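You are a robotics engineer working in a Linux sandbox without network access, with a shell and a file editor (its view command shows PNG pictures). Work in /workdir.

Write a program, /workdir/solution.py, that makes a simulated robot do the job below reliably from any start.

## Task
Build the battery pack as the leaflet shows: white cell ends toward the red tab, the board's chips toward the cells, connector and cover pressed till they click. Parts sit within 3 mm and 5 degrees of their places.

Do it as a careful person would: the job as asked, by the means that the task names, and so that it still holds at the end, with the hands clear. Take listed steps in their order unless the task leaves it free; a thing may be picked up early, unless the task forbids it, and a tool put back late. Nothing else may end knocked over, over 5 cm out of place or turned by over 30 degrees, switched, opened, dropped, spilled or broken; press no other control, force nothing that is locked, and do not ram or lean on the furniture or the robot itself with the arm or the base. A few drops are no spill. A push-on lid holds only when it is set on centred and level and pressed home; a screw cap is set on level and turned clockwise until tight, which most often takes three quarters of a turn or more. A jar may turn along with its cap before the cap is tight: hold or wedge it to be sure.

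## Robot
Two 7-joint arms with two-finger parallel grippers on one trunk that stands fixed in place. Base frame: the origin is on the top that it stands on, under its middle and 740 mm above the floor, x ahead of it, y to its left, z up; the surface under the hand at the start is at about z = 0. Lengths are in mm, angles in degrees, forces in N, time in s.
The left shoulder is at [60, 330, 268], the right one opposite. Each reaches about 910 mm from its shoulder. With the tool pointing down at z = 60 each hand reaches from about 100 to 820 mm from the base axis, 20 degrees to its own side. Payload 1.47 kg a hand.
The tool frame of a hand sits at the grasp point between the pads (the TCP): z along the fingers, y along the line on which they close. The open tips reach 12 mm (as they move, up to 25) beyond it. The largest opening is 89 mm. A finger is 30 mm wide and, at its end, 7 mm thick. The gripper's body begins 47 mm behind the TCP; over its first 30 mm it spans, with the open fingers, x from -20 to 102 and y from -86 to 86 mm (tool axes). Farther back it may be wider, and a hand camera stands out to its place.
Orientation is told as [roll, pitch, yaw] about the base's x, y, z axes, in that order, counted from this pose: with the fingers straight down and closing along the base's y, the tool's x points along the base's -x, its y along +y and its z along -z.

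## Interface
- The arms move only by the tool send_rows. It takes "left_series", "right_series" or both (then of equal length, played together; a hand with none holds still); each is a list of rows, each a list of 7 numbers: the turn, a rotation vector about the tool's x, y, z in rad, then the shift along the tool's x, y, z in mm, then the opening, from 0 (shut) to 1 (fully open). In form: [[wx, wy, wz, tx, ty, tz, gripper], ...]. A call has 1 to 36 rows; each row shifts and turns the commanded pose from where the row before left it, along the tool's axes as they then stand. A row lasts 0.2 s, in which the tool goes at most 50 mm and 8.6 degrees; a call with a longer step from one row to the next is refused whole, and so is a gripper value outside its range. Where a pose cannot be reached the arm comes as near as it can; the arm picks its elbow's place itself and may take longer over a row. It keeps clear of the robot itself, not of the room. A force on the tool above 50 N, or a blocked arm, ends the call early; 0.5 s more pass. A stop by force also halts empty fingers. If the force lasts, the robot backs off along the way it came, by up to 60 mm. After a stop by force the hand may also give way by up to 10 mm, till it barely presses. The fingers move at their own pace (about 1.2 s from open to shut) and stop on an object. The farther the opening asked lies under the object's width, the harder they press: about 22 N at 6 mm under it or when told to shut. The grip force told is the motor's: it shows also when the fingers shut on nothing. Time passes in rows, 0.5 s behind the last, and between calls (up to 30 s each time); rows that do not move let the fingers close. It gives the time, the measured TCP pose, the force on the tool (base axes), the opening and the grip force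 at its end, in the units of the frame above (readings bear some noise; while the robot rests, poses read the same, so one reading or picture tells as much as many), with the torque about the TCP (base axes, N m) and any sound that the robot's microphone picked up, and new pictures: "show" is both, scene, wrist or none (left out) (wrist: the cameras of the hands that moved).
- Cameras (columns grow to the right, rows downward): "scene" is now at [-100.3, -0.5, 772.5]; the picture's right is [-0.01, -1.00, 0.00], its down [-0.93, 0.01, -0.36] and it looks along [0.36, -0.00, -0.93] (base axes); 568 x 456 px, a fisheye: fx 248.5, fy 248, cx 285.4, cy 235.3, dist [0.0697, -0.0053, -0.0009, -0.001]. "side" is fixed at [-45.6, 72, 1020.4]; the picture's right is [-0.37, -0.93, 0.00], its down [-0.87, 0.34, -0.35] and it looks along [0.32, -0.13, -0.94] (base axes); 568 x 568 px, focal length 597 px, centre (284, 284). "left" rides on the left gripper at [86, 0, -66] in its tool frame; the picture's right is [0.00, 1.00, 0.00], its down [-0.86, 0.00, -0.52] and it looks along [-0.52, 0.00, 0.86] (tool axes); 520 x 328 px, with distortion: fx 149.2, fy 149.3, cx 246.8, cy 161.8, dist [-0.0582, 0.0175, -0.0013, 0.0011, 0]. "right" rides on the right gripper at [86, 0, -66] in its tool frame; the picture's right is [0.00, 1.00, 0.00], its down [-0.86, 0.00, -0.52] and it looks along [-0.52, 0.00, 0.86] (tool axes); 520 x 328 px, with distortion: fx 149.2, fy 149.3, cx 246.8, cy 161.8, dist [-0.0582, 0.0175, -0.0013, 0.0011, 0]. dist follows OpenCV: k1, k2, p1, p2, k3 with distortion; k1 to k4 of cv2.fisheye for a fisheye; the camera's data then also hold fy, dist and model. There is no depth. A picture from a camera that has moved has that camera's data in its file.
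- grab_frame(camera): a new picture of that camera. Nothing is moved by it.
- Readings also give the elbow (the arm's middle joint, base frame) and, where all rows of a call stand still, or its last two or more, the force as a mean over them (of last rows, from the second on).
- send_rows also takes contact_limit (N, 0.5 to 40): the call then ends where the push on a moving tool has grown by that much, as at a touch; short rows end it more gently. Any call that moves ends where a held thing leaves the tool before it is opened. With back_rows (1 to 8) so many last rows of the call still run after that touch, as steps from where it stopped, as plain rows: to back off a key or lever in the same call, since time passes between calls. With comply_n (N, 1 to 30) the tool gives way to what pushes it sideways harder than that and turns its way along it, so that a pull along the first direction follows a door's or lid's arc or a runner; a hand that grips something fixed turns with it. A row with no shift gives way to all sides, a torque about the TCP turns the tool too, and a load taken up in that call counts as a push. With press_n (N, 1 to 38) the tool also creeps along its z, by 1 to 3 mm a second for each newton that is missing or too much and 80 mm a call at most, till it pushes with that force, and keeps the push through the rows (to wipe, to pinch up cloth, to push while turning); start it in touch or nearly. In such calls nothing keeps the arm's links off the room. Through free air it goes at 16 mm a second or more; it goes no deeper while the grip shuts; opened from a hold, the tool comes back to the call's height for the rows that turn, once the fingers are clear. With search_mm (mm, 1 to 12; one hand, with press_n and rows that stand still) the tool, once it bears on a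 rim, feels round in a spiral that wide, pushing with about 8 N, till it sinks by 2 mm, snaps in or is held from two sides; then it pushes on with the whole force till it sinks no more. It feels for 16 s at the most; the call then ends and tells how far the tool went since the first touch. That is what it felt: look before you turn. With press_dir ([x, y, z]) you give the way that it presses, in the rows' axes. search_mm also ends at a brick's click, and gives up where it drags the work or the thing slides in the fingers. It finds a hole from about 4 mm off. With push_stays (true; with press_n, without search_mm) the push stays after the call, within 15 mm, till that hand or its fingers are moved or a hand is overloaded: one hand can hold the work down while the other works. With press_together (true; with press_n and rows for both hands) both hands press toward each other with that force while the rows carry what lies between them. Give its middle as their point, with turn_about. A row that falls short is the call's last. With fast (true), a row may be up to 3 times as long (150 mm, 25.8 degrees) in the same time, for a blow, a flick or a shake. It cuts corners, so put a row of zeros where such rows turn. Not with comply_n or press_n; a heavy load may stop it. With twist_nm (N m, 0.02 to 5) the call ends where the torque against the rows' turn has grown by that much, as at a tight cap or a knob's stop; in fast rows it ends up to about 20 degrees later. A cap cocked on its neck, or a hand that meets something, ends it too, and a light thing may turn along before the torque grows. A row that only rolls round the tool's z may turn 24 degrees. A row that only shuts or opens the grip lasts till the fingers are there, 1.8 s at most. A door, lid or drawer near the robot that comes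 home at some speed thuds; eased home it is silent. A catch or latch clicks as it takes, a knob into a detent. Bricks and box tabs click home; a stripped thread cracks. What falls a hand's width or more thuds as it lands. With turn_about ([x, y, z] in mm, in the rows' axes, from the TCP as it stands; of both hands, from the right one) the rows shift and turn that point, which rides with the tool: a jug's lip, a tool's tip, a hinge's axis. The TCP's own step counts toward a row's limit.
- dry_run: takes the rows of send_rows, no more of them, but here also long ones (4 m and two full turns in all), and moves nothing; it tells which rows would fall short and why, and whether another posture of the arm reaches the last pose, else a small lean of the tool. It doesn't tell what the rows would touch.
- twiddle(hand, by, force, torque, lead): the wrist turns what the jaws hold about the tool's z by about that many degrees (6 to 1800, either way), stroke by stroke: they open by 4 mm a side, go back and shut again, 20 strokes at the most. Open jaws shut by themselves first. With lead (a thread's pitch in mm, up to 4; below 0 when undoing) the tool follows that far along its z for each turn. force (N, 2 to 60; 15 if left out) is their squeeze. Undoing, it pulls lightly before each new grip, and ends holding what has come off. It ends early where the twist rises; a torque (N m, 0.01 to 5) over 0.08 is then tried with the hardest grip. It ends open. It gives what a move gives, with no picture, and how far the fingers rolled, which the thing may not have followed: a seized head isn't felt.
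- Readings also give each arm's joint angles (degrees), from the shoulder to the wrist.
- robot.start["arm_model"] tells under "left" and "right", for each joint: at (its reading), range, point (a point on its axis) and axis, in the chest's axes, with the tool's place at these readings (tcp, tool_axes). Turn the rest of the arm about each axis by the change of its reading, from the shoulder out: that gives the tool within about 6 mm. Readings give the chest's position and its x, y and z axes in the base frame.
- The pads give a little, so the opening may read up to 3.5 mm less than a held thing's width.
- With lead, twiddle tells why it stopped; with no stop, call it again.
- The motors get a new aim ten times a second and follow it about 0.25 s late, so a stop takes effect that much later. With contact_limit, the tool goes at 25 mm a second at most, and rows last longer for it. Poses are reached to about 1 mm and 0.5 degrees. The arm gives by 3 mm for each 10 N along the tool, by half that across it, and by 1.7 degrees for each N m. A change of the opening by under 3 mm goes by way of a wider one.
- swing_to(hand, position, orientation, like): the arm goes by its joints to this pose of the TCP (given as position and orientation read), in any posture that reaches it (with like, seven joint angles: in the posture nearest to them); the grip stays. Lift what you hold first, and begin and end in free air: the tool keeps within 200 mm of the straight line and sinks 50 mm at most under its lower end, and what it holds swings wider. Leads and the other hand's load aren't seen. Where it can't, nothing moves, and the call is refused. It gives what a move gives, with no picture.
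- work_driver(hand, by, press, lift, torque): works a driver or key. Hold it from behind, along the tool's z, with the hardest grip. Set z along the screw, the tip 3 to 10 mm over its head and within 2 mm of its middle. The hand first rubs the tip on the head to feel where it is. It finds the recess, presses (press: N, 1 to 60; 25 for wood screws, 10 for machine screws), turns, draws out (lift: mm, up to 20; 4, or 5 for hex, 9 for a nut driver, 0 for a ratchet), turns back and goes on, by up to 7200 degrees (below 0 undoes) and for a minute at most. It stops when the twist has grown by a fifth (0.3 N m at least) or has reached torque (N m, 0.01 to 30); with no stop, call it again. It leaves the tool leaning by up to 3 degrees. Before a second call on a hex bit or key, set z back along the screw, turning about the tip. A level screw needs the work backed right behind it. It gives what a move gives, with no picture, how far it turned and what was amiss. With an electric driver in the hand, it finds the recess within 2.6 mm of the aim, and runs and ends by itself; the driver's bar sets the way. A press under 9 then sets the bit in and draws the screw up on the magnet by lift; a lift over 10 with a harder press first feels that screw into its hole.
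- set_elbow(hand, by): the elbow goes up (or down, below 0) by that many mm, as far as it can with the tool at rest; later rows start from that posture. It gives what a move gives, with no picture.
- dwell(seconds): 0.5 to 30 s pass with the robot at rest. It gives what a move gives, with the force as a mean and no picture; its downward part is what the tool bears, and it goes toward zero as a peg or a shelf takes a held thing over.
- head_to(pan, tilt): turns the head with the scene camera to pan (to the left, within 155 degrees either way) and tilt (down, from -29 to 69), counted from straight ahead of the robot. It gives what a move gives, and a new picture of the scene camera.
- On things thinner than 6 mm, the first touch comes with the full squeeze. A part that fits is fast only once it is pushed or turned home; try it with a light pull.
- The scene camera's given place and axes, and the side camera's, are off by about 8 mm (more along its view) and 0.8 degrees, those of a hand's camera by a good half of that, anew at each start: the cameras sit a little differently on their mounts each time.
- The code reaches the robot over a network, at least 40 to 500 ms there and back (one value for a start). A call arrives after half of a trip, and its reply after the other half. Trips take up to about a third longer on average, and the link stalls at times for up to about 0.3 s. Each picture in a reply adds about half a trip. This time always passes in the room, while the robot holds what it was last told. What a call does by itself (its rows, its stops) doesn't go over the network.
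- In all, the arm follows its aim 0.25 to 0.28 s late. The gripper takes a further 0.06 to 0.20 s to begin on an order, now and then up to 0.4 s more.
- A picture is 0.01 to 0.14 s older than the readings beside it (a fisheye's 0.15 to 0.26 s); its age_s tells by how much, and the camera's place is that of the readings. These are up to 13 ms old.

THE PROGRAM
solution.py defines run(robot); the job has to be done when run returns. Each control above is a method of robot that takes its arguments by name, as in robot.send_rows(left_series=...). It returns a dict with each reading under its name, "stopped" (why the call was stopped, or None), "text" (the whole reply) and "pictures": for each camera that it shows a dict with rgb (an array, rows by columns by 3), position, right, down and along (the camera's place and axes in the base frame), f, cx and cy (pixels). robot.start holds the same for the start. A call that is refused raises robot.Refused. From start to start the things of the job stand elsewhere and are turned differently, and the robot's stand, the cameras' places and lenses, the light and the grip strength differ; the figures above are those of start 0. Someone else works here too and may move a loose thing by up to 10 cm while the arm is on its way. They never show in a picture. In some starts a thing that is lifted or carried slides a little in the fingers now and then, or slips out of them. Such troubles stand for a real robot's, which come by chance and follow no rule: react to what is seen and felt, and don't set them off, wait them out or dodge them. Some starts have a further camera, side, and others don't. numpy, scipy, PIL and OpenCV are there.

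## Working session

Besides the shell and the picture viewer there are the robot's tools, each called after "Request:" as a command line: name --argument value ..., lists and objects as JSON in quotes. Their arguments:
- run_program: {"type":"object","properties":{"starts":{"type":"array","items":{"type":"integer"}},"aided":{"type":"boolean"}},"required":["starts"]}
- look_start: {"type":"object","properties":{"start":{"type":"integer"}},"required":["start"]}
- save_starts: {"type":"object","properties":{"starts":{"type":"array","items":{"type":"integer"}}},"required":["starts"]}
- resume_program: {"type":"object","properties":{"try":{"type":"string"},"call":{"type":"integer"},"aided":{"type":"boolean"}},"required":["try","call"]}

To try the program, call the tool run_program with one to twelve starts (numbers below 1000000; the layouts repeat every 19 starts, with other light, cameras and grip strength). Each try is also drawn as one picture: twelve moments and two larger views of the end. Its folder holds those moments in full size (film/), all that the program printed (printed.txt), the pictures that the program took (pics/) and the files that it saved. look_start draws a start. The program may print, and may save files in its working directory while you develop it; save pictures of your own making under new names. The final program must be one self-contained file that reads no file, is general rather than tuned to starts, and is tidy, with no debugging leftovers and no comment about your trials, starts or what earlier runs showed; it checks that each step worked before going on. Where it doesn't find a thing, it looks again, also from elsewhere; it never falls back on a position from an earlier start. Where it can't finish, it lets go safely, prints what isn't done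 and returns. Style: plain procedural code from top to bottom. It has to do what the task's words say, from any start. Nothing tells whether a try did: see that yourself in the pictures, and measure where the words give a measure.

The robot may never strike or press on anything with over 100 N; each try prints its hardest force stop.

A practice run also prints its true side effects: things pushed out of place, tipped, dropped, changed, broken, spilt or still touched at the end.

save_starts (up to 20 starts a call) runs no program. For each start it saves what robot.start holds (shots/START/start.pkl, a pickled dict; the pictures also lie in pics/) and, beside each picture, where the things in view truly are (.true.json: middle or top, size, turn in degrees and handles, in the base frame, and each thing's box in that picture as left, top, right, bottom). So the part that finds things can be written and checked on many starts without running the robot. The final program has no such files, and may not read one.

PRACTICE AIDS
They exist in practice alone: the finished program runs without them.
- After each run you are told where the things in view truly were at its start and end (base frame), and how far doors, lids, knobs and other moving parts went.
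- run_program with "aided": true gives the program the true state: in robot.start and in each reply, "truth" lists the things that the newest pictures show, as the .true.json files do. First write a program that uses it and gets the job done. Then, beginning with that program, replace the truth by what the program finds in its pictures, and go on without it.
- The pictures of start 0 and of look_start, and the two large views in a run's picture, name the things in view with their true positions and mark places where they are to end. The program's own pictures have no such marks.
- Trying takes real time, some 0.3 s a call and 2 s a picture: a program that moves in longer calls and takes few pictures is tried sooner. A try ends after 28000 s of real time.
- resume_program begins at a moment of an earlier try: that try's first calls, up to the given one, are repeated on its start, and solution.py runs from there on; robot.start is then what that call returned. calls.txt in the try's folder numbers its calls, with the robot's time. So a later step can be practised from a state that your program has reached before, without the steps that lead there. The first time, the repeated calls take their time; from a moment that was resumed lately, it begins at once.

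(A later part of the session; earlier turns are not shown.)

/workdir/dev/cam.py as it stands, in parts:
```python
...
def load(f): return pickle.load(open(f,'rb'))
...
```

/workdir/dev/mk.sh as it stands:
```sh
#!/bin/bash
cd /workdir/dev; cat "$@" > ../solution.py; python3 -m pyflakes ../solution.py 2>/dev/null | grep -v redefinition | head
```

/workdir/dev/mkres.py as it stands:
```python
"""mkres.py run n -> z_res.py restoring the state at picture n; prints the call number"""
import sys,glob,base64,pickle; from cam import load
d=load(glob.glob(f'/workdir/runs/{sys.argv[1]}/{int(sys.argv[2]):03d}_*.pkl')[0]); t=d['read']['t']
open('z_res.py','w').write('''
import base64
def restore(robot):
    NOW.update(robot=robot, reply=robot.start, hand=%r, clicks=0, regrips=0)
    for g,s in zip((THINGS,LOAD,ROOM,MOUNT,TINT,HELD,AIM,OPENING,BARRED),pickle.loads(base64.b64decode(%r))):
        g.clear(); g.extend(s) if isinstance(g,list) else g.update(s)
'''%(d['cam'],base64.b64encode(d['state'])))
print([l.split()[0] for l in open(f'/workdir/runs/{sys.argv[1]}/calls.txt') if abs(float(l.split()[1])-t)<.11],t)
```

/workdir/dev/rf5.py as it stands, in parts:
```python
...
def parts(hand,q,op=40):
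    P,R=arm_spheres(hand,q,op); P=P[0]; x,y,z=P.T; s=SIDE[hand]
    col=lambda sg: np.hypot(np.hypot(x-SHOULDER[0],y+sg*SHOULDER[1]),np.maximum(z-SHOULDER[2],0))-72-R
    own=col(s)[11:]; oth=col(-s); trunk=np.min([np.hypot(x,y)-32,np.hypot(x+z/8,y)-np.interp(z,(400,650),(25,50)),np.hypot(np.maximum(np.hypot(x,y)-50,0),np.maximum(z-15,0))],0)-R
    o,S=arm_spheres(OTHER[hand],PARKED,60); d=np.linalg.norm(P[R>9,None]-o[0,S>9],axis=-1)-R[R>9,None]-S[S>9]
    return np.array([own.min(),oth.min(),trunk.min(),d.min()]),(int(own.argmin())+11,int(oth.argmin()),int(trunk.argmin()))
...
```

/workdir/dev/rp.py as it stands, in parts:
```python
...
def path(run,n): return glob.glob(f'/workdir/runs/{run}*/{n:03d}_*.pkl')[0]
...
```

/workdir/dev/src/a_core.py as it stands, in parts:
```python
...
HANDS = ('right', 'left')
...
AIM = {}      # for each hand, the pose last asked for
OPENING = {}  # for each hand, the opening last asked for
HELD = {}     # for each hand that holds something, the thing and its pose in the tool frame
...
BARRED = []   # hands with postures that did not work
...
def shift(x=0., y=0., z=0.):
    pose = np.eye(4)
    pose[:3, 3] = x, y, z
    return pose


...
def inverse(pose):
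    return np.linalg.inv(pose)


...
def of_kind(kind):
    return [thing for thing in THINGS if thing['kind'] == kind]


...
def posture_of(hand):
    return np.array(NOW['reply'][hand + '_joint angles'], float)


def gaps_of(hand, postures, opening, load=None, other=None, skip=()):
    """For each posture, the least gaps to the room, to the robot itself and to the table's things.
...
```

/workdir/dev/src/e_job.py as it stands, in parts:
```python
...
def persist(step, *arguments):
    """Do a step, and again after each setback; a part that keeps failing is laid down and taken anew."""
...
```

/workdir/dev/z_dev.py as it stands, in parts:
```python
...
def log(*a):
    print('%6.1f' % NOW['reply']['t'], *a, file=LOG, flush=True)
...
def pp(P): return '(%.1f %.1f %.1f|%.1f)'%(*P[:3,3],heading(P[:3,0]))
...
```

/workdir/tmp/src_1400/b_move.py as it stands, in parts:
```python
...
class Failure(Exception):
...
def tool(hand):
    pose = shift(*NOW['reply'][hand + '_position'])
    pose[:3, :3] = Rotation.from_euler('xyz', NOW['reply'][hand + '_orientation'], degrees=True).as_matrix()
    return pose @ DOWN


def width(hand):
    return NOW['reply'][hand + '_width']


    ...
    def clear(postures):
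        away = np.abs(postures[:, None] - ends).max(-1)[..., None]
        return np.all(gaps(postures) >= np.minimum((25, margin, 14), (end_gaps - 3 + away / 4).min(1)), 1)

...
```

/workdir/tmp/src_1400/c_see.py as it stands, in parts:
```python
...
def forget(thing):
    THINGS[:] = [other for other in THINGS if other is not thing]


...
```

View /workdir/tmp/a.png

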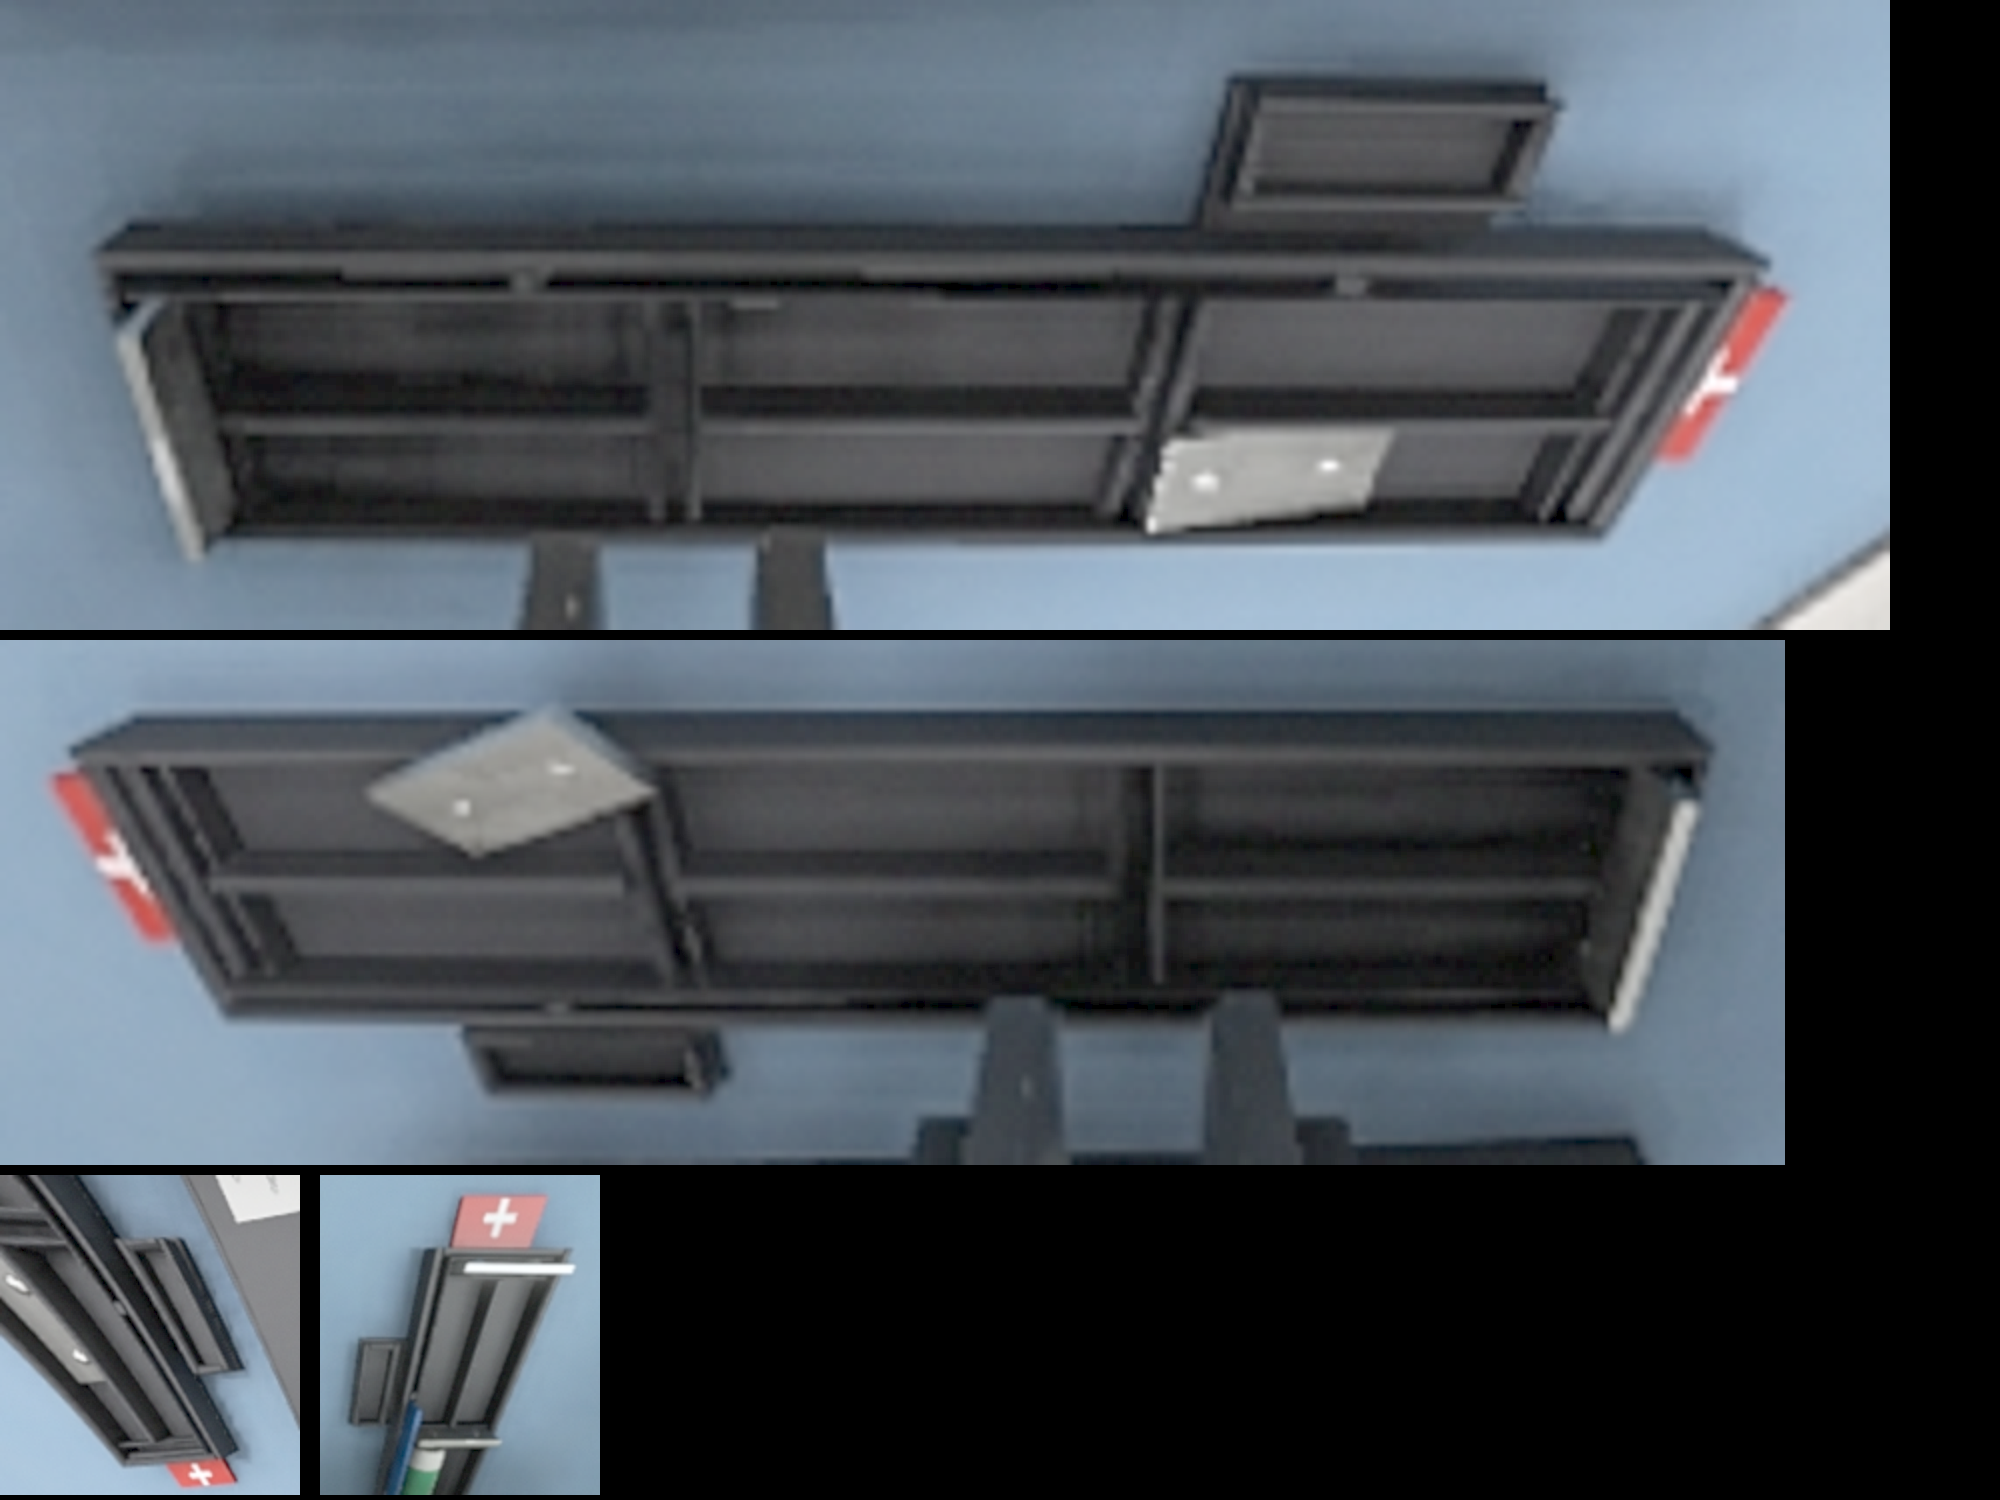

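```bash
cd /workdir/dev; cat > rf6.py <<'E'
exec(open('rf5.py').read().split("num=lambda")[0])
R=[]
for f in sorted(glob.glob('/workdir/runs/0[234]*/[0-9][0-9][0-9]_[lr]*.pkl')):
    D=load(f); h=D['cam']; q=np.array(D['read'][h+'_joint angles'])
    if int(os.path.basename(f)[:3])<4: continue
    R.append((parts(h,q,D['read'][h+'_width'])[0],f[14:],q))
G=np.array([r[0] for r in R]); print(len(G))
for k,n in enumerate(('own col','other col','trunk','other arm')):
    print(n,[(t,int((G[:,k]<t).sum())) for t in (0,10,20,25,30,35,40)])
    if k!=2:
        for i in np.argsort(G[:,k])[:7]: print('   ',R[i][1],R[i][0],R[i][2])
E
python3 rf6.py; python3 mkres.py 048_start260 71; cat > z_exp.py <<'E'

def run(robot):
    restore(robot); hand='left'
    for h in HANDS: AIM[h]=tool(h)
    OPENING['left']=0; BARRED.clear()
    log('q',posture_of('left'),posture_of('right'),pp(tool(hand)),width(hand))
    c=min(of_kind('cell'),key=lambda t:t['pose'][0,3]); forget(c); HELD[hand]=c,inverse(shift(z=30-tool(hand)[2,3])@tool(hand))@c['pose']
    log('gaps',gaps_of(hand,posture_of(hand),0,HELD[hand],posture_of('right')))
    global route
    _r=route
    def route(h,g,m):
        c=_r(h,g,m); log('route',m,len(c),g); return c
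    persist(withdraw)
E
./mk.sh src/*.py z_dev.py z_res.py z_exp.py
```

```text
4918
own col [(0, 0), (10, 4), (20, 32), (25, 35), (30, 39), (35, 47), (40, 83)]
    048_start260/071_left.pkl [  1.9 303.2   9.  281.3] [ 62.6 -29.4  52.4 166.4  14.   74.1 -23.8]
    041_start241/084_left.pkl [  3.1 302.4   8.2 280.4] [ 62.4 -29.3  52.5 166.2  13.9  74.1 -23.7]
    048_start264/071_left.pkl [  9.3 414.2 110.1 344.5] [-105.5  -37.8   36.   171.7   24.9   74.3   -8.2]
    048_start264/070_left.pkl [ 10.  410.6 112.7 345.1] [-108.5  -39.4   40.1  171.5   27.    75.7  -10.7]
    029_start111/096_right.pkl [ 11.4 295.9 -19.7 251. ] [-55.2 -62.8  41.2 156.8  23.7  96.3 140.2]
    029_start111/092_right.pkl [ 11.5 295.4 -20.1 250.9] [-55.3 -62.9  41.2 156.8  23.8  96.3 140.2]
    029_start111/080_right.pkl [ 11.8 295.8 -20.1 251. ] [-55.4 -62.6  41.6 156.7  23.7  96.3 140.1]
other col [(0, 0), (10, 6), (20, 8), (25, 23), (30, 29), (35, 46), (40, 64)]
    032_start110/074_right.pkl [245.2   7.6  52.3  23.6] [ 48.2  27.4  36.3 116.7  -4.5  33.8 120.1]
    029_start110/075_right.pkl [246.6   8.8   7.   24.5] [ 72.9  23.2  10.3 116.   16.4  35.  105.7]
    041_start243/067_right.pkl [245.4   9.2   8.1  25.1] [ 73.1  22.7  10.2 116.6  16.3  34.7 106.2]
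    029_start110/074_right.pkl [245.6   9.4   8.   25.7] [ 73.   22.8  10.2 116.5  16.5  34.9 105.6]
    041_start243/068_right.pkl [245.8   9.4   7.7  24.6] [ 73.   22.9  10.3 116.4  16.2  34.6 106.3]
    032_start110/075_right.pkl [244.3   9.7  50.6  25.1] [ 48.8  27.1  35.6 117.1  -3.8  33.4 119.6]
    048_start264/039_left.pkl [304.9  19.    9.6  31.8] [70.  42.5  8.5 80.6  2.  63.8 46.5]
trunk [(0, 145), (10, 246), (20, 319), (25, 364), (30, 419), (35, 485), (40, 554)]
other arm [(0, 0), (10, 0), (20, 0), (25, 10), (30, 13), (35, 29), (40, 34)]
    029_start180/060_right.pkl [282.6  22.    4.5  21.2] [ 69.1  33.8  11.6  96.5  -8.5  50.7 140.7]
    041_start237/075_right.pkl [282.3  22.7   4.4  21.9] [ 69.2  33.6  11.4  96.7  -8.2  50.7 140.5]
    037_start218/107_right.pkl [282.3  22.8   7.8  22.2] [ 68.   33.7  12.8  96.7  -9.3  50.5 141.5]
    029_start180/061_right.pkl [281.5  23.5   3.9  22.2] [ 69.4  33.3  11.1  97.2  -8.1  50.3 141. ]
    037_start215/082_right.pkl [252.5  37.8   1.5  22.3] [ 79.2  22.7   2.6 113.1  -1.4  44.4 126.4]
    037_start218/108_right.pkl [282.   24.1   7.2  23.4] [ 68.3  33.5  12.3  96.9  -8.8  50.5 141.6]
    032_start110/074_right.pkl [245.2   7.6  52.3  23.6] [ 48.2  27.4  36.3 116.7  -4.5  33.8 120.1]
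['375'] 556.2
```

Request:
resume_program --try "047_start260" --call 423

```text
start 260: the program ran to its end; ended at 651 s after 15 calls; force stops 0; side effects: none; picture: runs/049_start260/film.png
truly, at the start (base frame, mm): battery shell middle [208.0, 96.0, 6.0], turned -136.0 degrees; battery cell middle [353.0, 356.0, 13.0], turned 121.0 degrees; battery cell middle [519.0, 379.0, 9.0], turned -35.0 degrees; battery cell middle [437.0, 326.0, 9.0], turned 28.0 degrees; battery cell middle [269.0, 221.0, 9.0], turned -145.0 degrees; battery cell middle [165.0, 389.0, 9.0], turned -11.0 degrees; battery cell middle [48.0, 229.0, 9.0], turned 62.0 degrees; contact plate middle [323.0, -104.0, 13.0], turned -101.0 degrees; contact plate middle [316.0, -143.0, 13.0], turned -101.0 degrees; contact plate middle [308.0, -182.0, 13.0], turned -101.0 degrees; contact plate middle [301.0, -222.0, 13.0], turned -101.0 degrees; protection board middle [376.0, -175.0, 13.0], turned -101.0 degrees; connector block middle [226.0, -169.0, 8.0], turned 131.0 degrees; battery cover middle [384.0, 92.0, 10.0], turned -95.0 degrees; leaflet middle [569.0, 67.0, 133.0], turned -88.0 degrees; ribbed cell holder middle [320.0, 352.0, 4.0], turned -90.0 degrees
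truly, at the end (base frame, mm): battery shell middle [210.0, 96.0, 6.0], turned -136.0 degrees; battery cell middle [200.0, 120.0, 12.0], turned -136.0 degrees; battery cell middle [267.0, 155.0, 12.0], turned -136.0 degrees; battery cell middle [215.0, 104.0, 12.0], turned -136.0 degrees; battery cell middle [253.0, 172.0, 12.0], turned -136.0 degrees; battery cell middle [162.0, 53.0, 12.0], turned -136.0 degrees; battery cell middle [262.0, 40.0, 9.0], turned 63.0 degrees; contact plate middle [287.0, 189.0, 12.0], turned -136.0 degrees; contact plate middle [234.0, 137.0, 12.0], turned -136.0 degrees; contact plate middle [180.0, 86.0, 12.0], turned 44.0 degrees; contact plate middle [128.0, 34.0, 12.0], turned 44.0 degrees; protection board middle [224.0, 95.0, 12.0], turned -136.0 degrees; connector block middle [226.0, -169.0, 8.0], turned 131.0 degrees; battery cover middle [384.0, 92.0, 10.0], turned -95.0 degrees
Setback: the left arm finds no way.
Setback: the left arm finds no way.
Setback: the left arm finds no way.
```

```bash
cd /workdir; ls; ls dev dev/src; wc -l dev/src/*.py; ls runs | tail -8
```

```text
dev
pics
runs
shots
solution.py
start0
tmp
dev:
ba0.py
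cam.py
chk.py
cs.py
cv1.py
cv2x.py
e1.py
ed.py
ev1.py
ev2.py
ev3.py
ex1.py
ex10.py
ex11.py
ex12.py
ex13.py
ex14.py
ex15.py
ex16.py
ex2.py
ex20.py
ex21.py
ex22.py
ex23.py
ex24.py
ex25.py
ex26.py
ex27.py
ex3.py
ex4.py
ex5.py
ex6.py
ex7.py
ex8.py
ex9.py
fe.py
fe2.py
fe3.py
fe4.py
h1.py
lay.py
layouts.py
lg.py
lg2.py
lg3.py
lg4.py
lib0.py
lib1.py
lint.py
looks.py
m2.py
mk.sh
mkres.py
mock.py
mont.py
off.py
pa.py
pb.py
pc.py
pm.py
pr.py
rf.py
rf2.py
rf3.py
rf4.py
rf5.py
rf6.py
rooms.py
rp.py
src
t1.py
t10.py
t11.py
t12.py
t13.py
t14.py
t15.py
t16.py
t17.py
t18.py
t19.py
t2.py
t20.py
t21.py
t3.py
t4.py
t5.py
t6.py
t7.py
t8.py
t9.py
tk.py
tr.py
v1.py
v2.py
v3.py
v4.py
v5.py
ver.py
w1.py
z_aided.py
z_cov.py
z_dev.py
z_exp.py
z_res.py
z_slip.py
z_stop.py
z_truth.py

dev/src:
a_core.py
b_move.py
c_see.py
d_plan.py
e_job.py
  361 dev/src/a_core.py
  180 dev/src/b_move.py
  363 dev/src/c_see.py
  196 dev/src/d_plan.py
  748 dev/src/e_job.py
 1848 total
047_start261
047_start262
047_start263
047_start264
047_start265
048_start260
048_start264
049_start260
```

```bash
cd /workdir; cat dev/src/a_core.py dev/src/b_move.py
```

```text
"""Build the battery pack: four contact plates, the board, six cells, the connector, the cover.

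Lengths are in mm and angles in degrees. A pose is a 4 x 4 matrix in the base frame.
"""
import contextlib
import itertools
import math

import cv2
import numpy as np
from scipy.ndimage import gaussian_filter1d, map_coordinates
from scipy.optimize import least_squares
from scipy.sparse.csgraph import dijkstra
from scipy.spatial import ConvexHull
from scipy.spatial.transform import Rotation

# ---------------------------------------------------------------- what is known beforehand

HANDS = ('right', 'left')
OTHER = {'left': 'right', 'right': 'left'}
SIDE = {'left': 1, 'right': -1}

# A thing's frame lies in its middle, with x along its length and z up; the leaflet's lies in its foot.
# A flat part lies on its broad side; of a stray one it is not known how it lies.
SIZE = {'leaflet': (193, 420, 0), 'shell': (234.4, 51.4, 12), 'cover': (240, 56, 19), 'holder': (170, 115, 4),
        'rack': (180, 140, 4), 'plate': (40, 3, 18), 'board': (110, 2, 18), 'cell': (65, 18, 18),
        'connector': (36, 10, 16), 'flat plate': (40, 18, 3), 'flat board': (110, 18, 2),
        'flat connector': (36, 16, 10), 'stray plate': (40, 18, 18), 'stray board': (110, 18, 18),
        'stray connector': (36, 16, 16), 'stray cell': (65, 18, 18), 'stray cover': (240, 56, 19)}
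FIXTURES = ('leaflet', 'shell', 'cover', 'holder', 'rack')
LOOSE = ('shell', 'cover', 'holder', 'rack', 'cell', 'connector')

# How things look from above: patches (colours, weight, x, y, length, breadth), and the colours and weight of a rim.
LOOKS = {
    'leaflet': ([('pale dark green red', 1, 60, 0, 120, 420), ('pale', 0.5, 6, 0, 12, 420),
                 ('table dark green', 0.7, -8, 0, 16, 420), ('table', 0.4, 30, 235, 60, 40),
                 ('table', 0.4, 30, -235, 60, 40)], ('table', 0)),
    'shell': ([('dark green navy', 1, 0, 0, 234, 51), ('red', 0.25, 126, 0, 14, 28),
               ('dark pale', 0.15, 60, 36, 41, 21)], ('table', 0.5)),
    'cover': ([('dark', 0.4, 90, 0, 60, 56), ('dark', 0.4, -90, 0, 60, 56), ('pale', 0.4, 0, 0, 100, 32),
               ('pale dark', 0.1, 0, 0, 240, 56)], ('table', 0.4)),
    'stray cover': ([('dark', 0.4, 85, 0, 55, 44), ('dark', 0.4, -85, 0, 55, 44), ('pale', 0.5, 0, 0, 100, 32),
                     ('dark', 0.1, 0, 23, 200, 6), ('dark', 0.1, 0, -23, 200, 6)], ('table', 0)),
    'holder': ([('pale', 1, 0, 0, 170, 115), ('navy dark table', 0.25, 0, 40, 110, 8)], ('table', 0.7)),
    'rack': ([('pale green', 1, 0, 0, 180, 140)], ('table', 0.7)),
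    'cell': ([('green', 1, -6, 0, 53, 15), ('pale', 0.25, 26.5, 0, 12, 15)], ('table pale dark', 0.3)),
    'connector': ([('pale dark', 1, 0, 0, 36, 10)], ('table', 1)),
    'flat connector': ([('pale dark', 1, 0, 0, 36, 16)], ('table', 1)),
    'stray connector': ([('pale', 1, 0, 0, 32, 10)], ('table dark green navy', 1)),
    'plate': ([('pale', 1, 0, 0, 40, 3)], ('table', 1)),
    'flat plate': ([('pale', 1, 0, 0, 40, 18)], ('table', 1)),
    'stray plate': ([('pale', 0.7, 0, 0, 36, 3), ('pale', 0.3, 0, 0, 40, 18)], ('table dark green navy', 1)),
    'board': ([('violet', 1, 0, 0, 110, 2)], ('other', 1)),
    'flat board': ([('violet', 1, 0, 0, 110, 18)], ('other', 1)),
    'stray board': ([('violet', 0.7, 0, 0, 106, 3), ('violet', 0.3, 0, 0, 110, 18)], ('other', 1))}

# The things against which a part that fell on them still shows.
SHOWS_ON = {'cell': ('shell', 'cover', 'holder', 'rack'), 'stray board': ('shell', 'cover', 'holder', 'rack', 'cell'),
            'stray plate': ('shell', 'cover', 'cell'), 'stray connector': ('shell', 'cover', 'cell'),
            'stray cover': ('shell', 'holder', 'rack')}

# What looks pale on these: the cover's label, a cell's cap and the shell's tab, each with its middle and size.
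PALE = {'cover': ((0, 0, 9), (110, 40, 1)), 'cell': ((26, 0, 0), (13, 18, 18)), 'shell': ((128, 0, -5), (22, 36, 2))}

# Of these only the top is looked for, this far over the middle; a standing plate's sides mirror the table.
SHOWN = {'plate': 9, 'stray cover': 9.5}

# The mix of red, green and blue that rises outward across a part's outline, and the colours beyond it.
EDGES = {'cell': ((1, -2, 1), 'table navy pale dark'), 'board': ((0, 1, -1), 'other')}

# How a part is held: the jaws' angle to its y axis, the TCP's height over its middle, the opening before and after.
GRIP = {'plate': (0, 23, 16, 8), 'board': (0, 23, 16, 8), 'cell': (90, 18, 78, 72), 'connector': (0, 25, 26, 14),
        'cover': (0, 18.5, 72, 70), 'shell': (0, 18.5, 76, 64)}

# How a part that fell is pinched with the fingers' corners: the jaws' angle to its y axis, and the place along it.
PINCH = {'plate': (90, 0), 'board': (0, 48), 'connector': (90, 0)}

# Where a part is tried, in the tool's frame, when it rides on a rim; and how far the hand may lean with it.
NUDGES = ((0, 0), (-1.3, 0), (0, 1), (0, -1), (1.3, 0), (-1.3, 1), (-1.3, -1), (1.3, 1), (1.3, -1), (-2.6, 0), (2.6, 0),
          (0, 2), (0, -2), (-4, 0), (4, 0))
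LEANS = {'plate': (0, 10, -10, 20, -20), 'board': (0, 10, -10), 'cell': (0, 15, -15, 30, -30)}

# The leaflet's steps: the part, its middle in the shell's frame (x toward the red tab) and the ways it may point.
SEATS = ([('plate', (x, -2, 6), (90, -90)) for x in (-111, -37, 37, 111)] + [('board', (0, 21.8, 6), (0,))]
         + [('cell', (x, y, 6), (0,)) for x in (-74, 0, 74) for y in (8.5, -12.5)]
         + [('connector', (60, 39.3, 5), (0, 180)), ('cover', (0, 0, 9.5), (0, 180))])

# The holder's slots, likewise.
SLOTS = [('plate', (x, -25, 11), 90) for x in (-60, -20, 20, 60)] + [('board', (0, 40, 11), 0)]

# The right arm; the left one is its mirror image. Spheres are (link, x, y, z, radius).
SHOULDER = np.array([60., -330., 268.])
UPPER_ARM, FOREARM, WRIST_OFFSET, TOOL_LENGTH = (52.5, 0, 293), (-77.5, 0, 342.5), 76, 247
JOINT_RANGE = np.array([[-165, -105, -165, 30, -165, 0, -162], [165, 108, 165, 174, 165, 168, 162]])
ARM_SPHERES = np.array(
    [(0, 0, y, 0, 55) for y in (-40, 40)] + [(0, 0, 0, z, 62) for z in (90, 180, 260)]
    + [(1, 0, y, 0, 58) for y in (-65, 0, 65)] + [(1, -70, y, 50, 52) for y in (-65, 0, 65)]
    + [(1, -77, 0, z, 48) for z in (130, 200, 270)] + [(2, 0, y, 0, 48) for y in (-42, 0, 42)]
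    + [(3, 0, 0, z, 45) for z in (-255, -200, -150)], float)
MIRROR = np.diag([1., -1., 1., 1.])
DOWN = np.diag([-1., 1., -1., 1.])
PARKED = np.array([0., -25, 0, 95, 0, 110, 0])
HOVER = 78
RANDOM = np.random.default_rng(1)

# ---------------------------------------------------------------- what is found out on the way

NOW = {}      # the robot, its last reply, the working hand, the clicks heard, the cover's regrips
AIM = {}      # for each hand, the pose last asked for
OPENING = {}  # for each hand, the opening last asked for
HELD = {}     # for each hand that holds something, the thing and its pose in the tool frame
LOST = {}     # for each kind, the thing that last got away, where it was last known
BARRED = []   # hands with postures that did not work
MOUNT = {}    # for each camera, its pose on what carries it
TINT = {}     # for each camera, the colour in which it sees the table
ROOM = {}     # the table's edges
THINGS = []   # what lies on the table, each with its kind and pose
LOAD = {}     # for the holder and the shell, the parts in it: (kind, middle, yaw)


# ---------------------------------------------------------------- poses

def shift(x=0., y=0., z=0.):
    pose = np.eye(4)
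    pose[:3, 3] = x, y, z
    return pose


def turn(axis, degrees):
    """The turn about the x, y or z axis; an array of angles gives an array of poses."""
    angle = np.radians(degrees)
    i, j = {'x': (1, 2), 'y': (2, 0), 'z': (0, 1)}[axis]
    pose = np.zeros(np.shape(angle) + (4, 4)) + np.eye(4)
    pose[..., i, i] = pose[..., j, j] = np.cos(angle)
    pose[..., j, i] = np.sin(angle)
    pose[..., i, j] = -np.sin(angle)
    return pose


def twist(vector, offset=(0, 0, 0)):
    """The pose made of a rotation vector in degrees and an offset."""
    pose = shift(*offset)
    pose[:3, :3] = Rotation.from_rotvec(vector, degrees=True).as_matrix()
    return pose


def level(x, y, z, yaw):
    return shift(x, y, z) @ turn('z', yaw)


def inverse(pose):
    return np.linalg.inv(pose)


def apply(pose, points):
    return np.asarray(points, float) @ pose[:3, :3].T + pose[:3, 3]


def heading(vector):
    return math.degrees(math.atan2(vector[1], vector[0]))


def wrap(degrees):
    return (degrees + 180) % 360 - 180


def turn_between(first, second):
    """The rotation vector in degrees, about the first pose's axes, that leads to the second."""
    return Rotation.from_matrix(first[:3, :3].T @ second[:3, :3]).as_rotvec(degrees=True)


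def apart(first, second):
    return float(np.linalg.norm(first[:3, 3] - second[:3, 3]))


def at_height(pose, z):
    return shift(z=z - pose[2, 3]) @ pose


# ---------------------------------------------------------------- the arms' geometry

def links(hand, postures):
    """The poses of upper arm, forearm, wrist and tool for an array of postures."""
    q = np.atleast_2d(postures).T
    upper = shift(*SHOULDER) @ turn('z', q[0]) @ turn('y', q[1]) @ turn('z', q[2])
    fore = upper @ shift(*UPPER_ARM) @ turn('y', q[3])
    wrist = fore @ shift(*FOREARM) @ turn('z', q[4]) @ turn('y', q[5])
    tcp = wrist @ shift(-WRIST_OFFSET, 0, TOOL_LENGTH) @ turn('z', q[6] + 180)
    frames = np.stack([upper, fore, wrist, tcp], 1)
    return MIRROR @ frames @ MIRROR if hand == 'left' else frames


def postures_for(hand, pose, rolls=None):
    """The postures that reach a pose: four for each angle of the last joint, NaN where there is none."""
    pose = shift(*-SHOULDER) @ (MIRROR @ pose @ MIRROR if hand == 'left' else pose)
    flange = pose[:3, 3] - TOOL_LENGTH * pose[:3, 2]
    if rolls is None:
        rolls = wrap(np.arange(0, 360, 6) - heading(pose[:3, :3].T @ (flange * [1, 1, 0])))
    wrist = (pose @ turn('z', -rolls - 180))[:, :3, :3]
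    centre = flange + WRIST_OFFSET * wrist[:, :, 0]
    upper, fore = np.linalg.norm(UPPER_ARM), np.linalg.norm(FOREARM)
    bent = math.atan2(UPPER_ARM[0], UPPER_ARM[2]) - math.atan2(FOREARM[0], FOREARM[2])
    found = []
    with np.errstate(invalid='ignore', divide='ignore'):
        elbow = np.degrees(np.arccos((np.sum(centre ** 2, 1) - upper ** 2 - fore ** 2) / (2 * upper * fore)) + bent)
        unbend = turn('y', -elbow)[:, :3, :3]
        local = unbend @ UPPER_ARM + FOREARM
        hinge = wrist[:, :, 1]
        radial = centre - hinge * np.sum(centre * hinge, 1)[:, None]
        length = np.linalg.norm(radial, axis=1)[:, None]
        cosine = local[:, 2:] / length
        for bend, lean in itertools.product((1, -1), (1, -1)):
            along = (cosine * radial + bend * np.sqrt(1 - cosine ** 2) * np.cross(hinge, radial)) / length
            across = (centre - local[:, 2:] * along) / local[:, :1]
            forearm = np.stack([across, np.cross(along, across), along], 2)
            a, b = forearm @ unbend, forearm.transpose(0, 2, 1) @ wrist
            q = np.degrees([np.arctan2(lean * a[:, 1, 2], lean * a[:, 0, 2]), lean * np.arccos(a[:, 2, 2]),
                            np.arctan2(lean * a[:, 2, 1], -lean * a[:, 2, 0]), np.radians(elbow),
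                            np.arctan2(-b[:, 0, 1], b[:, 1, 1]), np.arctan2(-b[:, 2, 0], b[:, 2, 2]),
                            np.radians(rolls)])
            found.append(q.T)
    return np.vstack(found)


def in_range(postures):
    return np.all((postures >= JOINT_RANGE[0]) & (postures <= JOINT_RANGE[1]), -1)


def tip_reach(opening):
    """How far the fingertips lie beyond the TCP."""
    return float(np.interp(opening, (0, 13, 27, 44, 67, 89), (24.4, 25.1, 25.2, 23.6, 19.7, 12.3)))


def hand_spheres(opening):
    """The fingers, the gripper's body and the camera as spheres (x, y, z, radius) in the tool frame."""
    tip, half = tip_reach(opening), opening / 2
    spheres = [(x, side * (half + y), tip - z, 1.5) for side in (1, -1) for x in (-13.5, -7, 0, 7, 13.5)
               for y, z in ((1.5, 1.5), (5.5, 1.5), (1.5, 6), (6, 10), (11, 22))]
    spheres += [(x, side * (half + 12), tip - 42, 10) for side in (1, -1) for x in (-7, 7)]
    spheres += [(0, side * (half / 1.5 + 36), -62, 20) for side in (1, -1)]
    spheres += [(0, y, -105, 38) for y in (-22, 22)] + [(80, y, -72, 25) for y in (-20, 20)] + [(50, 0, -100, 28)]
    return np.array(spheres, float)


def box_spheres(size):
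    """Small spheres along the edges of a box."""
    x, y, z = np.array(size) / 2
    return np.array([(a, b, c, 0.5) for a in np.linspace(-x, x, int(x / 10) + 2) for b in (-y, y) for c in (-z, z)])


def box_gap(points, pose, size):
    beyond = np.abs((points - pose[:3, 3]) @ pose[:3, :3]) - np.array(size) / 2
    return np.linalg.norm(np.maximum(beyond, 0), axis=-1) + np.minimum(beyond.max(-1), 0)


def of_kind(kind):
    return [thing for thing in THINGS if thing['kind'] == kind]


def part_of(thing):
    """A thing's kind, however it lies."""
    return thing['kind'].split()[-1]


def boxes_of(thing):
    """The boxes (pose, size) that a thing fills, with what is in it."""
    kind, pose = thing['kind'], thing['pose']
    boxes = [(pose, SIZE[kind])]
    if kind == 'leaflet':
        leaning = pose @ turn('y', 27)
        boxes = [(leaning @ shift(1, 0, 149), (2, 420, 298)), (leaning @ shift(1, 0, 200), (2, 470, 240)),
                 (pose @ shift(100, 0, 0), (186, 416, 1))]
    if kind == 'shell':
        boxes += [(pose @ shift(60, 36.2, -2.2), (41.4, 21, 7.6)), (pose @ shift(125.5, 0, -5), (17, 30, 2))]
    if kind == 'holder':
        boxes += [(pose @ level(x, y, 5, yaw), np.add(SIZE[part], (6, 6, -12))) for part, (x, y, _), yaw in SLOTS]
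    return boxes + [(pose @ level(*middle, yaw), SIZE[part]) for part, middle, yaw in LOAD.get(kind, ())]


def table_gap(points, radii, skip=()):
    """The gap between spheres and the table with all that lies on it."""
    gap = points[..., 2].copy()
    low = points[..., 2] - radii < 70
    near, least = points[low], gap[low]
    for thing in THINGS:
        if thing['kind'] != 'leaflet' and not any(thing is other for other in skip):
            for pose, size in boxes_of(thing):
                least = np.minimum(least, box_gap(near, pose, size))
    gap[low] = least
    return gap - radii


def room_gap(points, radii):
    """The gap between spheres and the walls and the leaflet, which may stand anywhere along the wall till found."""
    found = of_kind('leaflet')
    foot, half = (found[0]['pose'], SIZE['leaflet'][1] / 2) if found else (shift(ROOM['front'] - 225), 1000)
    depth, across, z = np.moveaxis(apply(inverse(foot), points), -1, 0)
    beyond = np.stack([0.454 * z - 0.891 * depth, np.abs(across) - half, z - 270], -1)
    leaflet = np.linalg.norm(np.maximum(beyond, 0), axis=-1) + np.minimum(beyond.max(-1), 0)
    return np.minimum(leaflet, np.minimum(points[..., 1] - ROOM['right'], ROOM['front'] - points[..., 0])) - radii


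def body_gap(points, radii):
    """The gap between spheres and the arms' columns, the trunk, the head's mast and the foot."""
    x, y, z = np.moveaxis(points, -1, 0)
    gaps = [np.hypot(np.hypot(x - SHOULDER[0], np.abs(y) + SHOULDER[1]), np.maximum(z - SHOULDER[2], 0)) - 72,
            np.hypot(x, y) - 32, np.hypot(x + z / 8, y) - np.interp(z, (400, 650), (25, 50)),
            np.hypot(np.maximum(np.hypot(x, y) - 50, 0), np.maximum(z - 15, 0))]
    return np.min(gaps, 0) - radii


def arm_spheres(hand, postures, opening, load=None):
    """The centres and radii of the spheres that stand for an arm, its hand and what it holds."""
    carried = hand_spheres(opening)
    if load is not None:
        edges = box_spheres(SIZE[load[0]['kind']])
        carried = np.vstack([carried, np.c_[apply(load[1], edges[:, :3]), edges[:, 3]]])
    spheres = np.vstack([ARM_SPHERES, np.c_[np.full(len(carried), 3), carried]])
    frames = links(hand, postures)[:, spheres[:, 0].astype(int)]
    return np.einsum('nkij,kj->nki', frames[..., :3, :3], spheres[:, 1:4]) + frames[..., :3, 3], spheres[:, 4]


def posture_of(hand):
    return np.array(NOW['reply'][hand + '_joint angles'], float)


def gaps_of(hand, postures, opening, load=None, other=None, skip=()):
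    """For each posture, the least gaps to the room, to the robot itself and to the table's things.

    For a load the room ends short of the table's open edges, so that nothing can fall to the floor.
    """
    points, radii = arm_spheres(hand, postures, opening, load)
    room = room_gap(points, radii).min(1)
    if load is not None:
        x, y, _ = (links(hand, postures)[:, 3] @ load[1])[:, :3, 3].T
        room = np.minimum(room, np.minimum(x - ROOM['back'], ROOM['left'] - y) - 30)
    body = body_gap(points[:, 11:], radii[11:]).min(1)
    others, sizes = arm_spheres(OTHER[hand], PARKED if other is None else other, OPENING[OTHER[hand]])
    distance = np.linalg.norm(points[:, radii > 9, None] - others[0, sizes > 9], axis=-1)
    body = np.minimum(body, (distance - radii[radii > 9, None] - sizes[sizes > 9]).min((1, 2)))
    return np.stack([room, body, table_gap(points, radii, skip).min(1)], 1)


def barred(hand, postures):
    """How often postures like these did not work."""
    return sum(np.abs(postures - posture).max(-1) < 15 for side, posture in BARRED if side == hand)


def strain(hand, postures):
    """How awkward postures are: 0 for a plain one; more when swivelled, stretched, near a limit or barred."""
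    spare = np.minimum(postures - JOINT_RANGE[0], JOINT_RANGE[1] - postures)
    tight = np.maximum((25, 25, 25, 15, 25, 25, 25) - spare, 0)
    swivel = np.abs(postures[:, 2]) + np.abs(postures[:, 4])
    straight = np.maximum(80 - postures[:, 3], 0) / 12
    return swivel / 25 + np.sum(tight ** 2, 1) / 120 + straight + 12 * barred(hand, postures)


def nearest_posture(hand, pose, like):
    postures = postures_for(hand, pose, like[6] + np.arange(-24, 25, 2.))
    postures = postures[in_range(postures)]
    return postures[np.argmin(np.linalg.norm(postures - like, axis=1))] if len(postures) else None


# ---------------------------------------------------------------- moving

class Setback(Exception):
    """A step did not work; it may be tried again."""


class Failure(Exception):
    """The job cannot be finished."""


def call(control, **arguments):
    """Use one of the robot's controls, keep its reply and count the clicks that were heard."""
    NOW['reply'] = getattr(NOW['robot'], control)(**arguments)
    heard = str(NOW['reply'].get('heard'))
    NOW['clicks'] += heard.count('snap') + heard.count('click') - heard.count('pop')
    return NOW['reply']


def tool(hand):
    pose = shift(*NOW['reply'][hand + '_position'])
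    pose[:3, :3] = Rotation.from_euler('xyz', NOW['reply'][hand + '_orientation'], degrees=True).as_matrix()
    return pose @ DOWN


def width(hand):
    return NOW['reply'][hand + '_width']


def send(hand, steps, **options):
    """Send rows of turns and shifts, with the opening last asked for."""
    gripper = min(1., (OPENING[hand] + 0.5) / 89) if OPENING[hand] else 0.
    reply = call('send_rows', **{hand + '_series': [[*map(float, step), gripper] for step in steps]}, **options)
    if reply['stopped']:
        AIM[hand] = tool(hand)
    return reply


def move(hand, pose, step=20, **options):
    """Go straight to a pose. Tells whether the move ran to its end."""
    start, vector = AIM[hand], turn_between(AIM[hand], pose)
    count = min(max(1, math.ceil(apart(start, pose) / step), math.ceil(np.linalg.norm(vector) / 6)), 36)
    offset = (pose[:3, 3] - start[:3, 3]) / count
    steps = [(*np.radians(vector / count), *offset @ (start @ twist(vector * i / count))[:3, :3]) for i in range(count)]
    whole = not send(hand, steps, **options)['stopped'] and apart(tool(hand), pose) < 6
    AIM[hand] = pose if whole else tool(hand)
    return whole


def line_up(hand, pose):
    """Come down to a pose, making up for how far the arm lags sideways."""
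    arrived = move(hand, shift(z=5) @ pose)
    if arrived:
        AIM[hand] = at_height(shift(*tool(hand)[:3, 3] - AIM[hand][:3, 3]) @ AIM[hand], AIM[hand][2, 3])
        arrived = move(hand, pose)
    check_held(hand)
    if not arrived:
        BARRED.append((hand, posture_of(hand)))
        raise Setback(f'the {hand} hand does not get down')


def set_opening(hand, opening):
    if opening != OPENING[hand]:
        OPENING[hand] = opening
        send(hand, np.zeros((1, 6)))


def rise(hand, height):
    """Go straight up, gently at first."""
    if AIM[hand][2, 3] < height - 25:
        move(hand, shift(z=12) @ AIM[hand], step=5)
    if AIM[hand][2, 3] < height - 2:
        move(hand, at_height(AIM[hand], height))


def stops_between(hand, start, goal):
    """Postures that may serve on the way: raised ones, plain ones and a scatter of others."""
    stops = [start, goal]
    for posture, height in itertools.product((start, goal), (40, 130)):
        stops.append(nearest_posture(hand, shift(z=height) @ links(hand, posture)[0, 3], posture))
    for posture in np.linspace(start, goal, 3):
        place = links(hand, posture)[0, 3, :2, 3]
        bearing = heading((place[0] - SHOULDER[0], -SIDE[hand] * place[1] - SHOULDER[1]))
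        stops += [np.array([bearing, lean, 0, 125, 0, 55 - lean, posture[6]]) for lean in (10, -15)]
    scatter = np.linspace(start, goal, 150) + RANDOM.normal((0, -10, 0, -15, 0, 0, 0), 22, (150, 7))
    return np.array([stop for stop in stops if stop is not None] + list(scatter[in_range(scatter)]))


def route(hand, goal, margin):
    """The shortest chain of postures that leads to the goal through free air, with a margin to the robot itself."""
    def gaps(postures):
        return gaps_of(hand, postures, OPENING[hand], HELD.get(hand), posture_of(OTHER[hand]))

    def clear(postures):
        away = np.abs(postures[:, None] - ends).max(-1)[..., None]
        return np.all(gaps(postures) >= np.minimum((25, margin, 14), (end_gaps - 3 + away / 4).min(1)), 1)

    ends = np.array([posture_of(hand), goal])
    end_gaps = gaps(ends)
    if end_gaps[1].min() < -3:
        return []
    stops = stops_between(hand, *ends)
    stops = stops[clear(stops)]
    poses = links(hand, stops)[:, 3]
    spans = np.abs(stops[:, None] - stops).max(-1) + 30 + 100 * (1 + poses[:, 2, 2])
    checked = set()
    for _ in range(500):
        before = dijkstra(spans, indices=0, return_predecessors=True)[1]
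        if before[1] < 0:
            break
        chain = [1]
        while chain[0]:
            chain.insert(0, before[chain[0]])
        for a, b in zip(chain, chain[1:]):
            leg = np.linspace(stops[a], stops[b], int(np.abs(stops[a] - stops[b]).max() / 4) + 3)
            if (a, b) not in checked and not np.all(clear(leg)):
                spans[a, b] = spans[b, a] = 0
                break
            checked.add((a, b))
        else:
            return stops[chain]
    return []


def swing(hand, start, goal):
    """Turn the joints evenly to a posture; in parts, and a short one straight, where one swing will not do."""
    poses = links(hand, np.linspace(start, goal, 11))[:, 3]
    path, pose = poses[:, :3, 3], poses[-1]
    stray = np.linalg.norm(path - np.linspace(path[0], path[-1], 11), axis=1).max()
    if stray < 150 and path[:, 2].min() > min(path[0, 2], path[-1, 2]) - 35:
        angles = Rotation.from_matrix((pose @ DOWN)[:3, :3]).as_euler('xyz', degrees=True)
        with contextlib.suppress(NOW['robot'].Refused):
            reply = call('swing_to', hand=hand, position=pose[:3, 3].tolist(), orientation=angles.tolist(),
                         like=goal.tolist())
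            AIM[hand] = tool(hand) if reply['stopped'] else pose
            return not reply['stopped']
    if np.abs(goal - start).max() < 16:
        return apart(AIM[hand], pose) < 45 and move(hand, pose)
    return swing(hand, start, (start + goal) / 2) and swing(hand, (start + goal) / 2, goal)


def grip_range(thing, pose):
    """The least and greatest opening on a thing that has this pose in the tool frame; a stray board may be on edge."""
    across = np.abs(pose[1, :3]) @ SIZE[thing['kind']]
    return 0.7 if thing['kind'] == 'stray board' else max(across - 6, 0.7), across + 4


def check_held(hand):
    """Make sure that what the hand should hold is still there."""
    if hand in HELD and width(hand) < grip_range(*HELD[hand])[0]:
        thing, pose = HELD.pop(hand)
        LOST[part_of(thing)] = {**thing, 'pose': tool(hand) @ pose}
        raise Setback(f'the {part_of(thing)} slipped from the hand')


def travel(hand, goal):
    """Take the arm to a posture by a way that is clear."""
    for margin in (36, 24, 10):
        chain = route(hand, goal, margin) if np.abs(posture_of(hand) - goal).max() > 1 else [goal]
        arrived = len(chain) and all(swing(hand, *leg) for leg in zip(chain, chain[1:]))
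        check_held(hand)
        if arrived:
            return
        if len(chain):
            break
    BARRED.append((hand, goal))
    raise Setback(f'the {hand} arm finds no way')


def park(hand):
    if np.abs(posture_of(hand) - PARKED)[:6].max() > 5:
        rise(hand, HOVER)
        travel(hand, np.r_[PARKED[:6], np.clip(posture_of(hand)[6], -120, 120)])


def use(hand):
    """Make this the working hand, with the other one out of its way."""
    park(OTHER[hand])
    NOW['hand'] = hand
```

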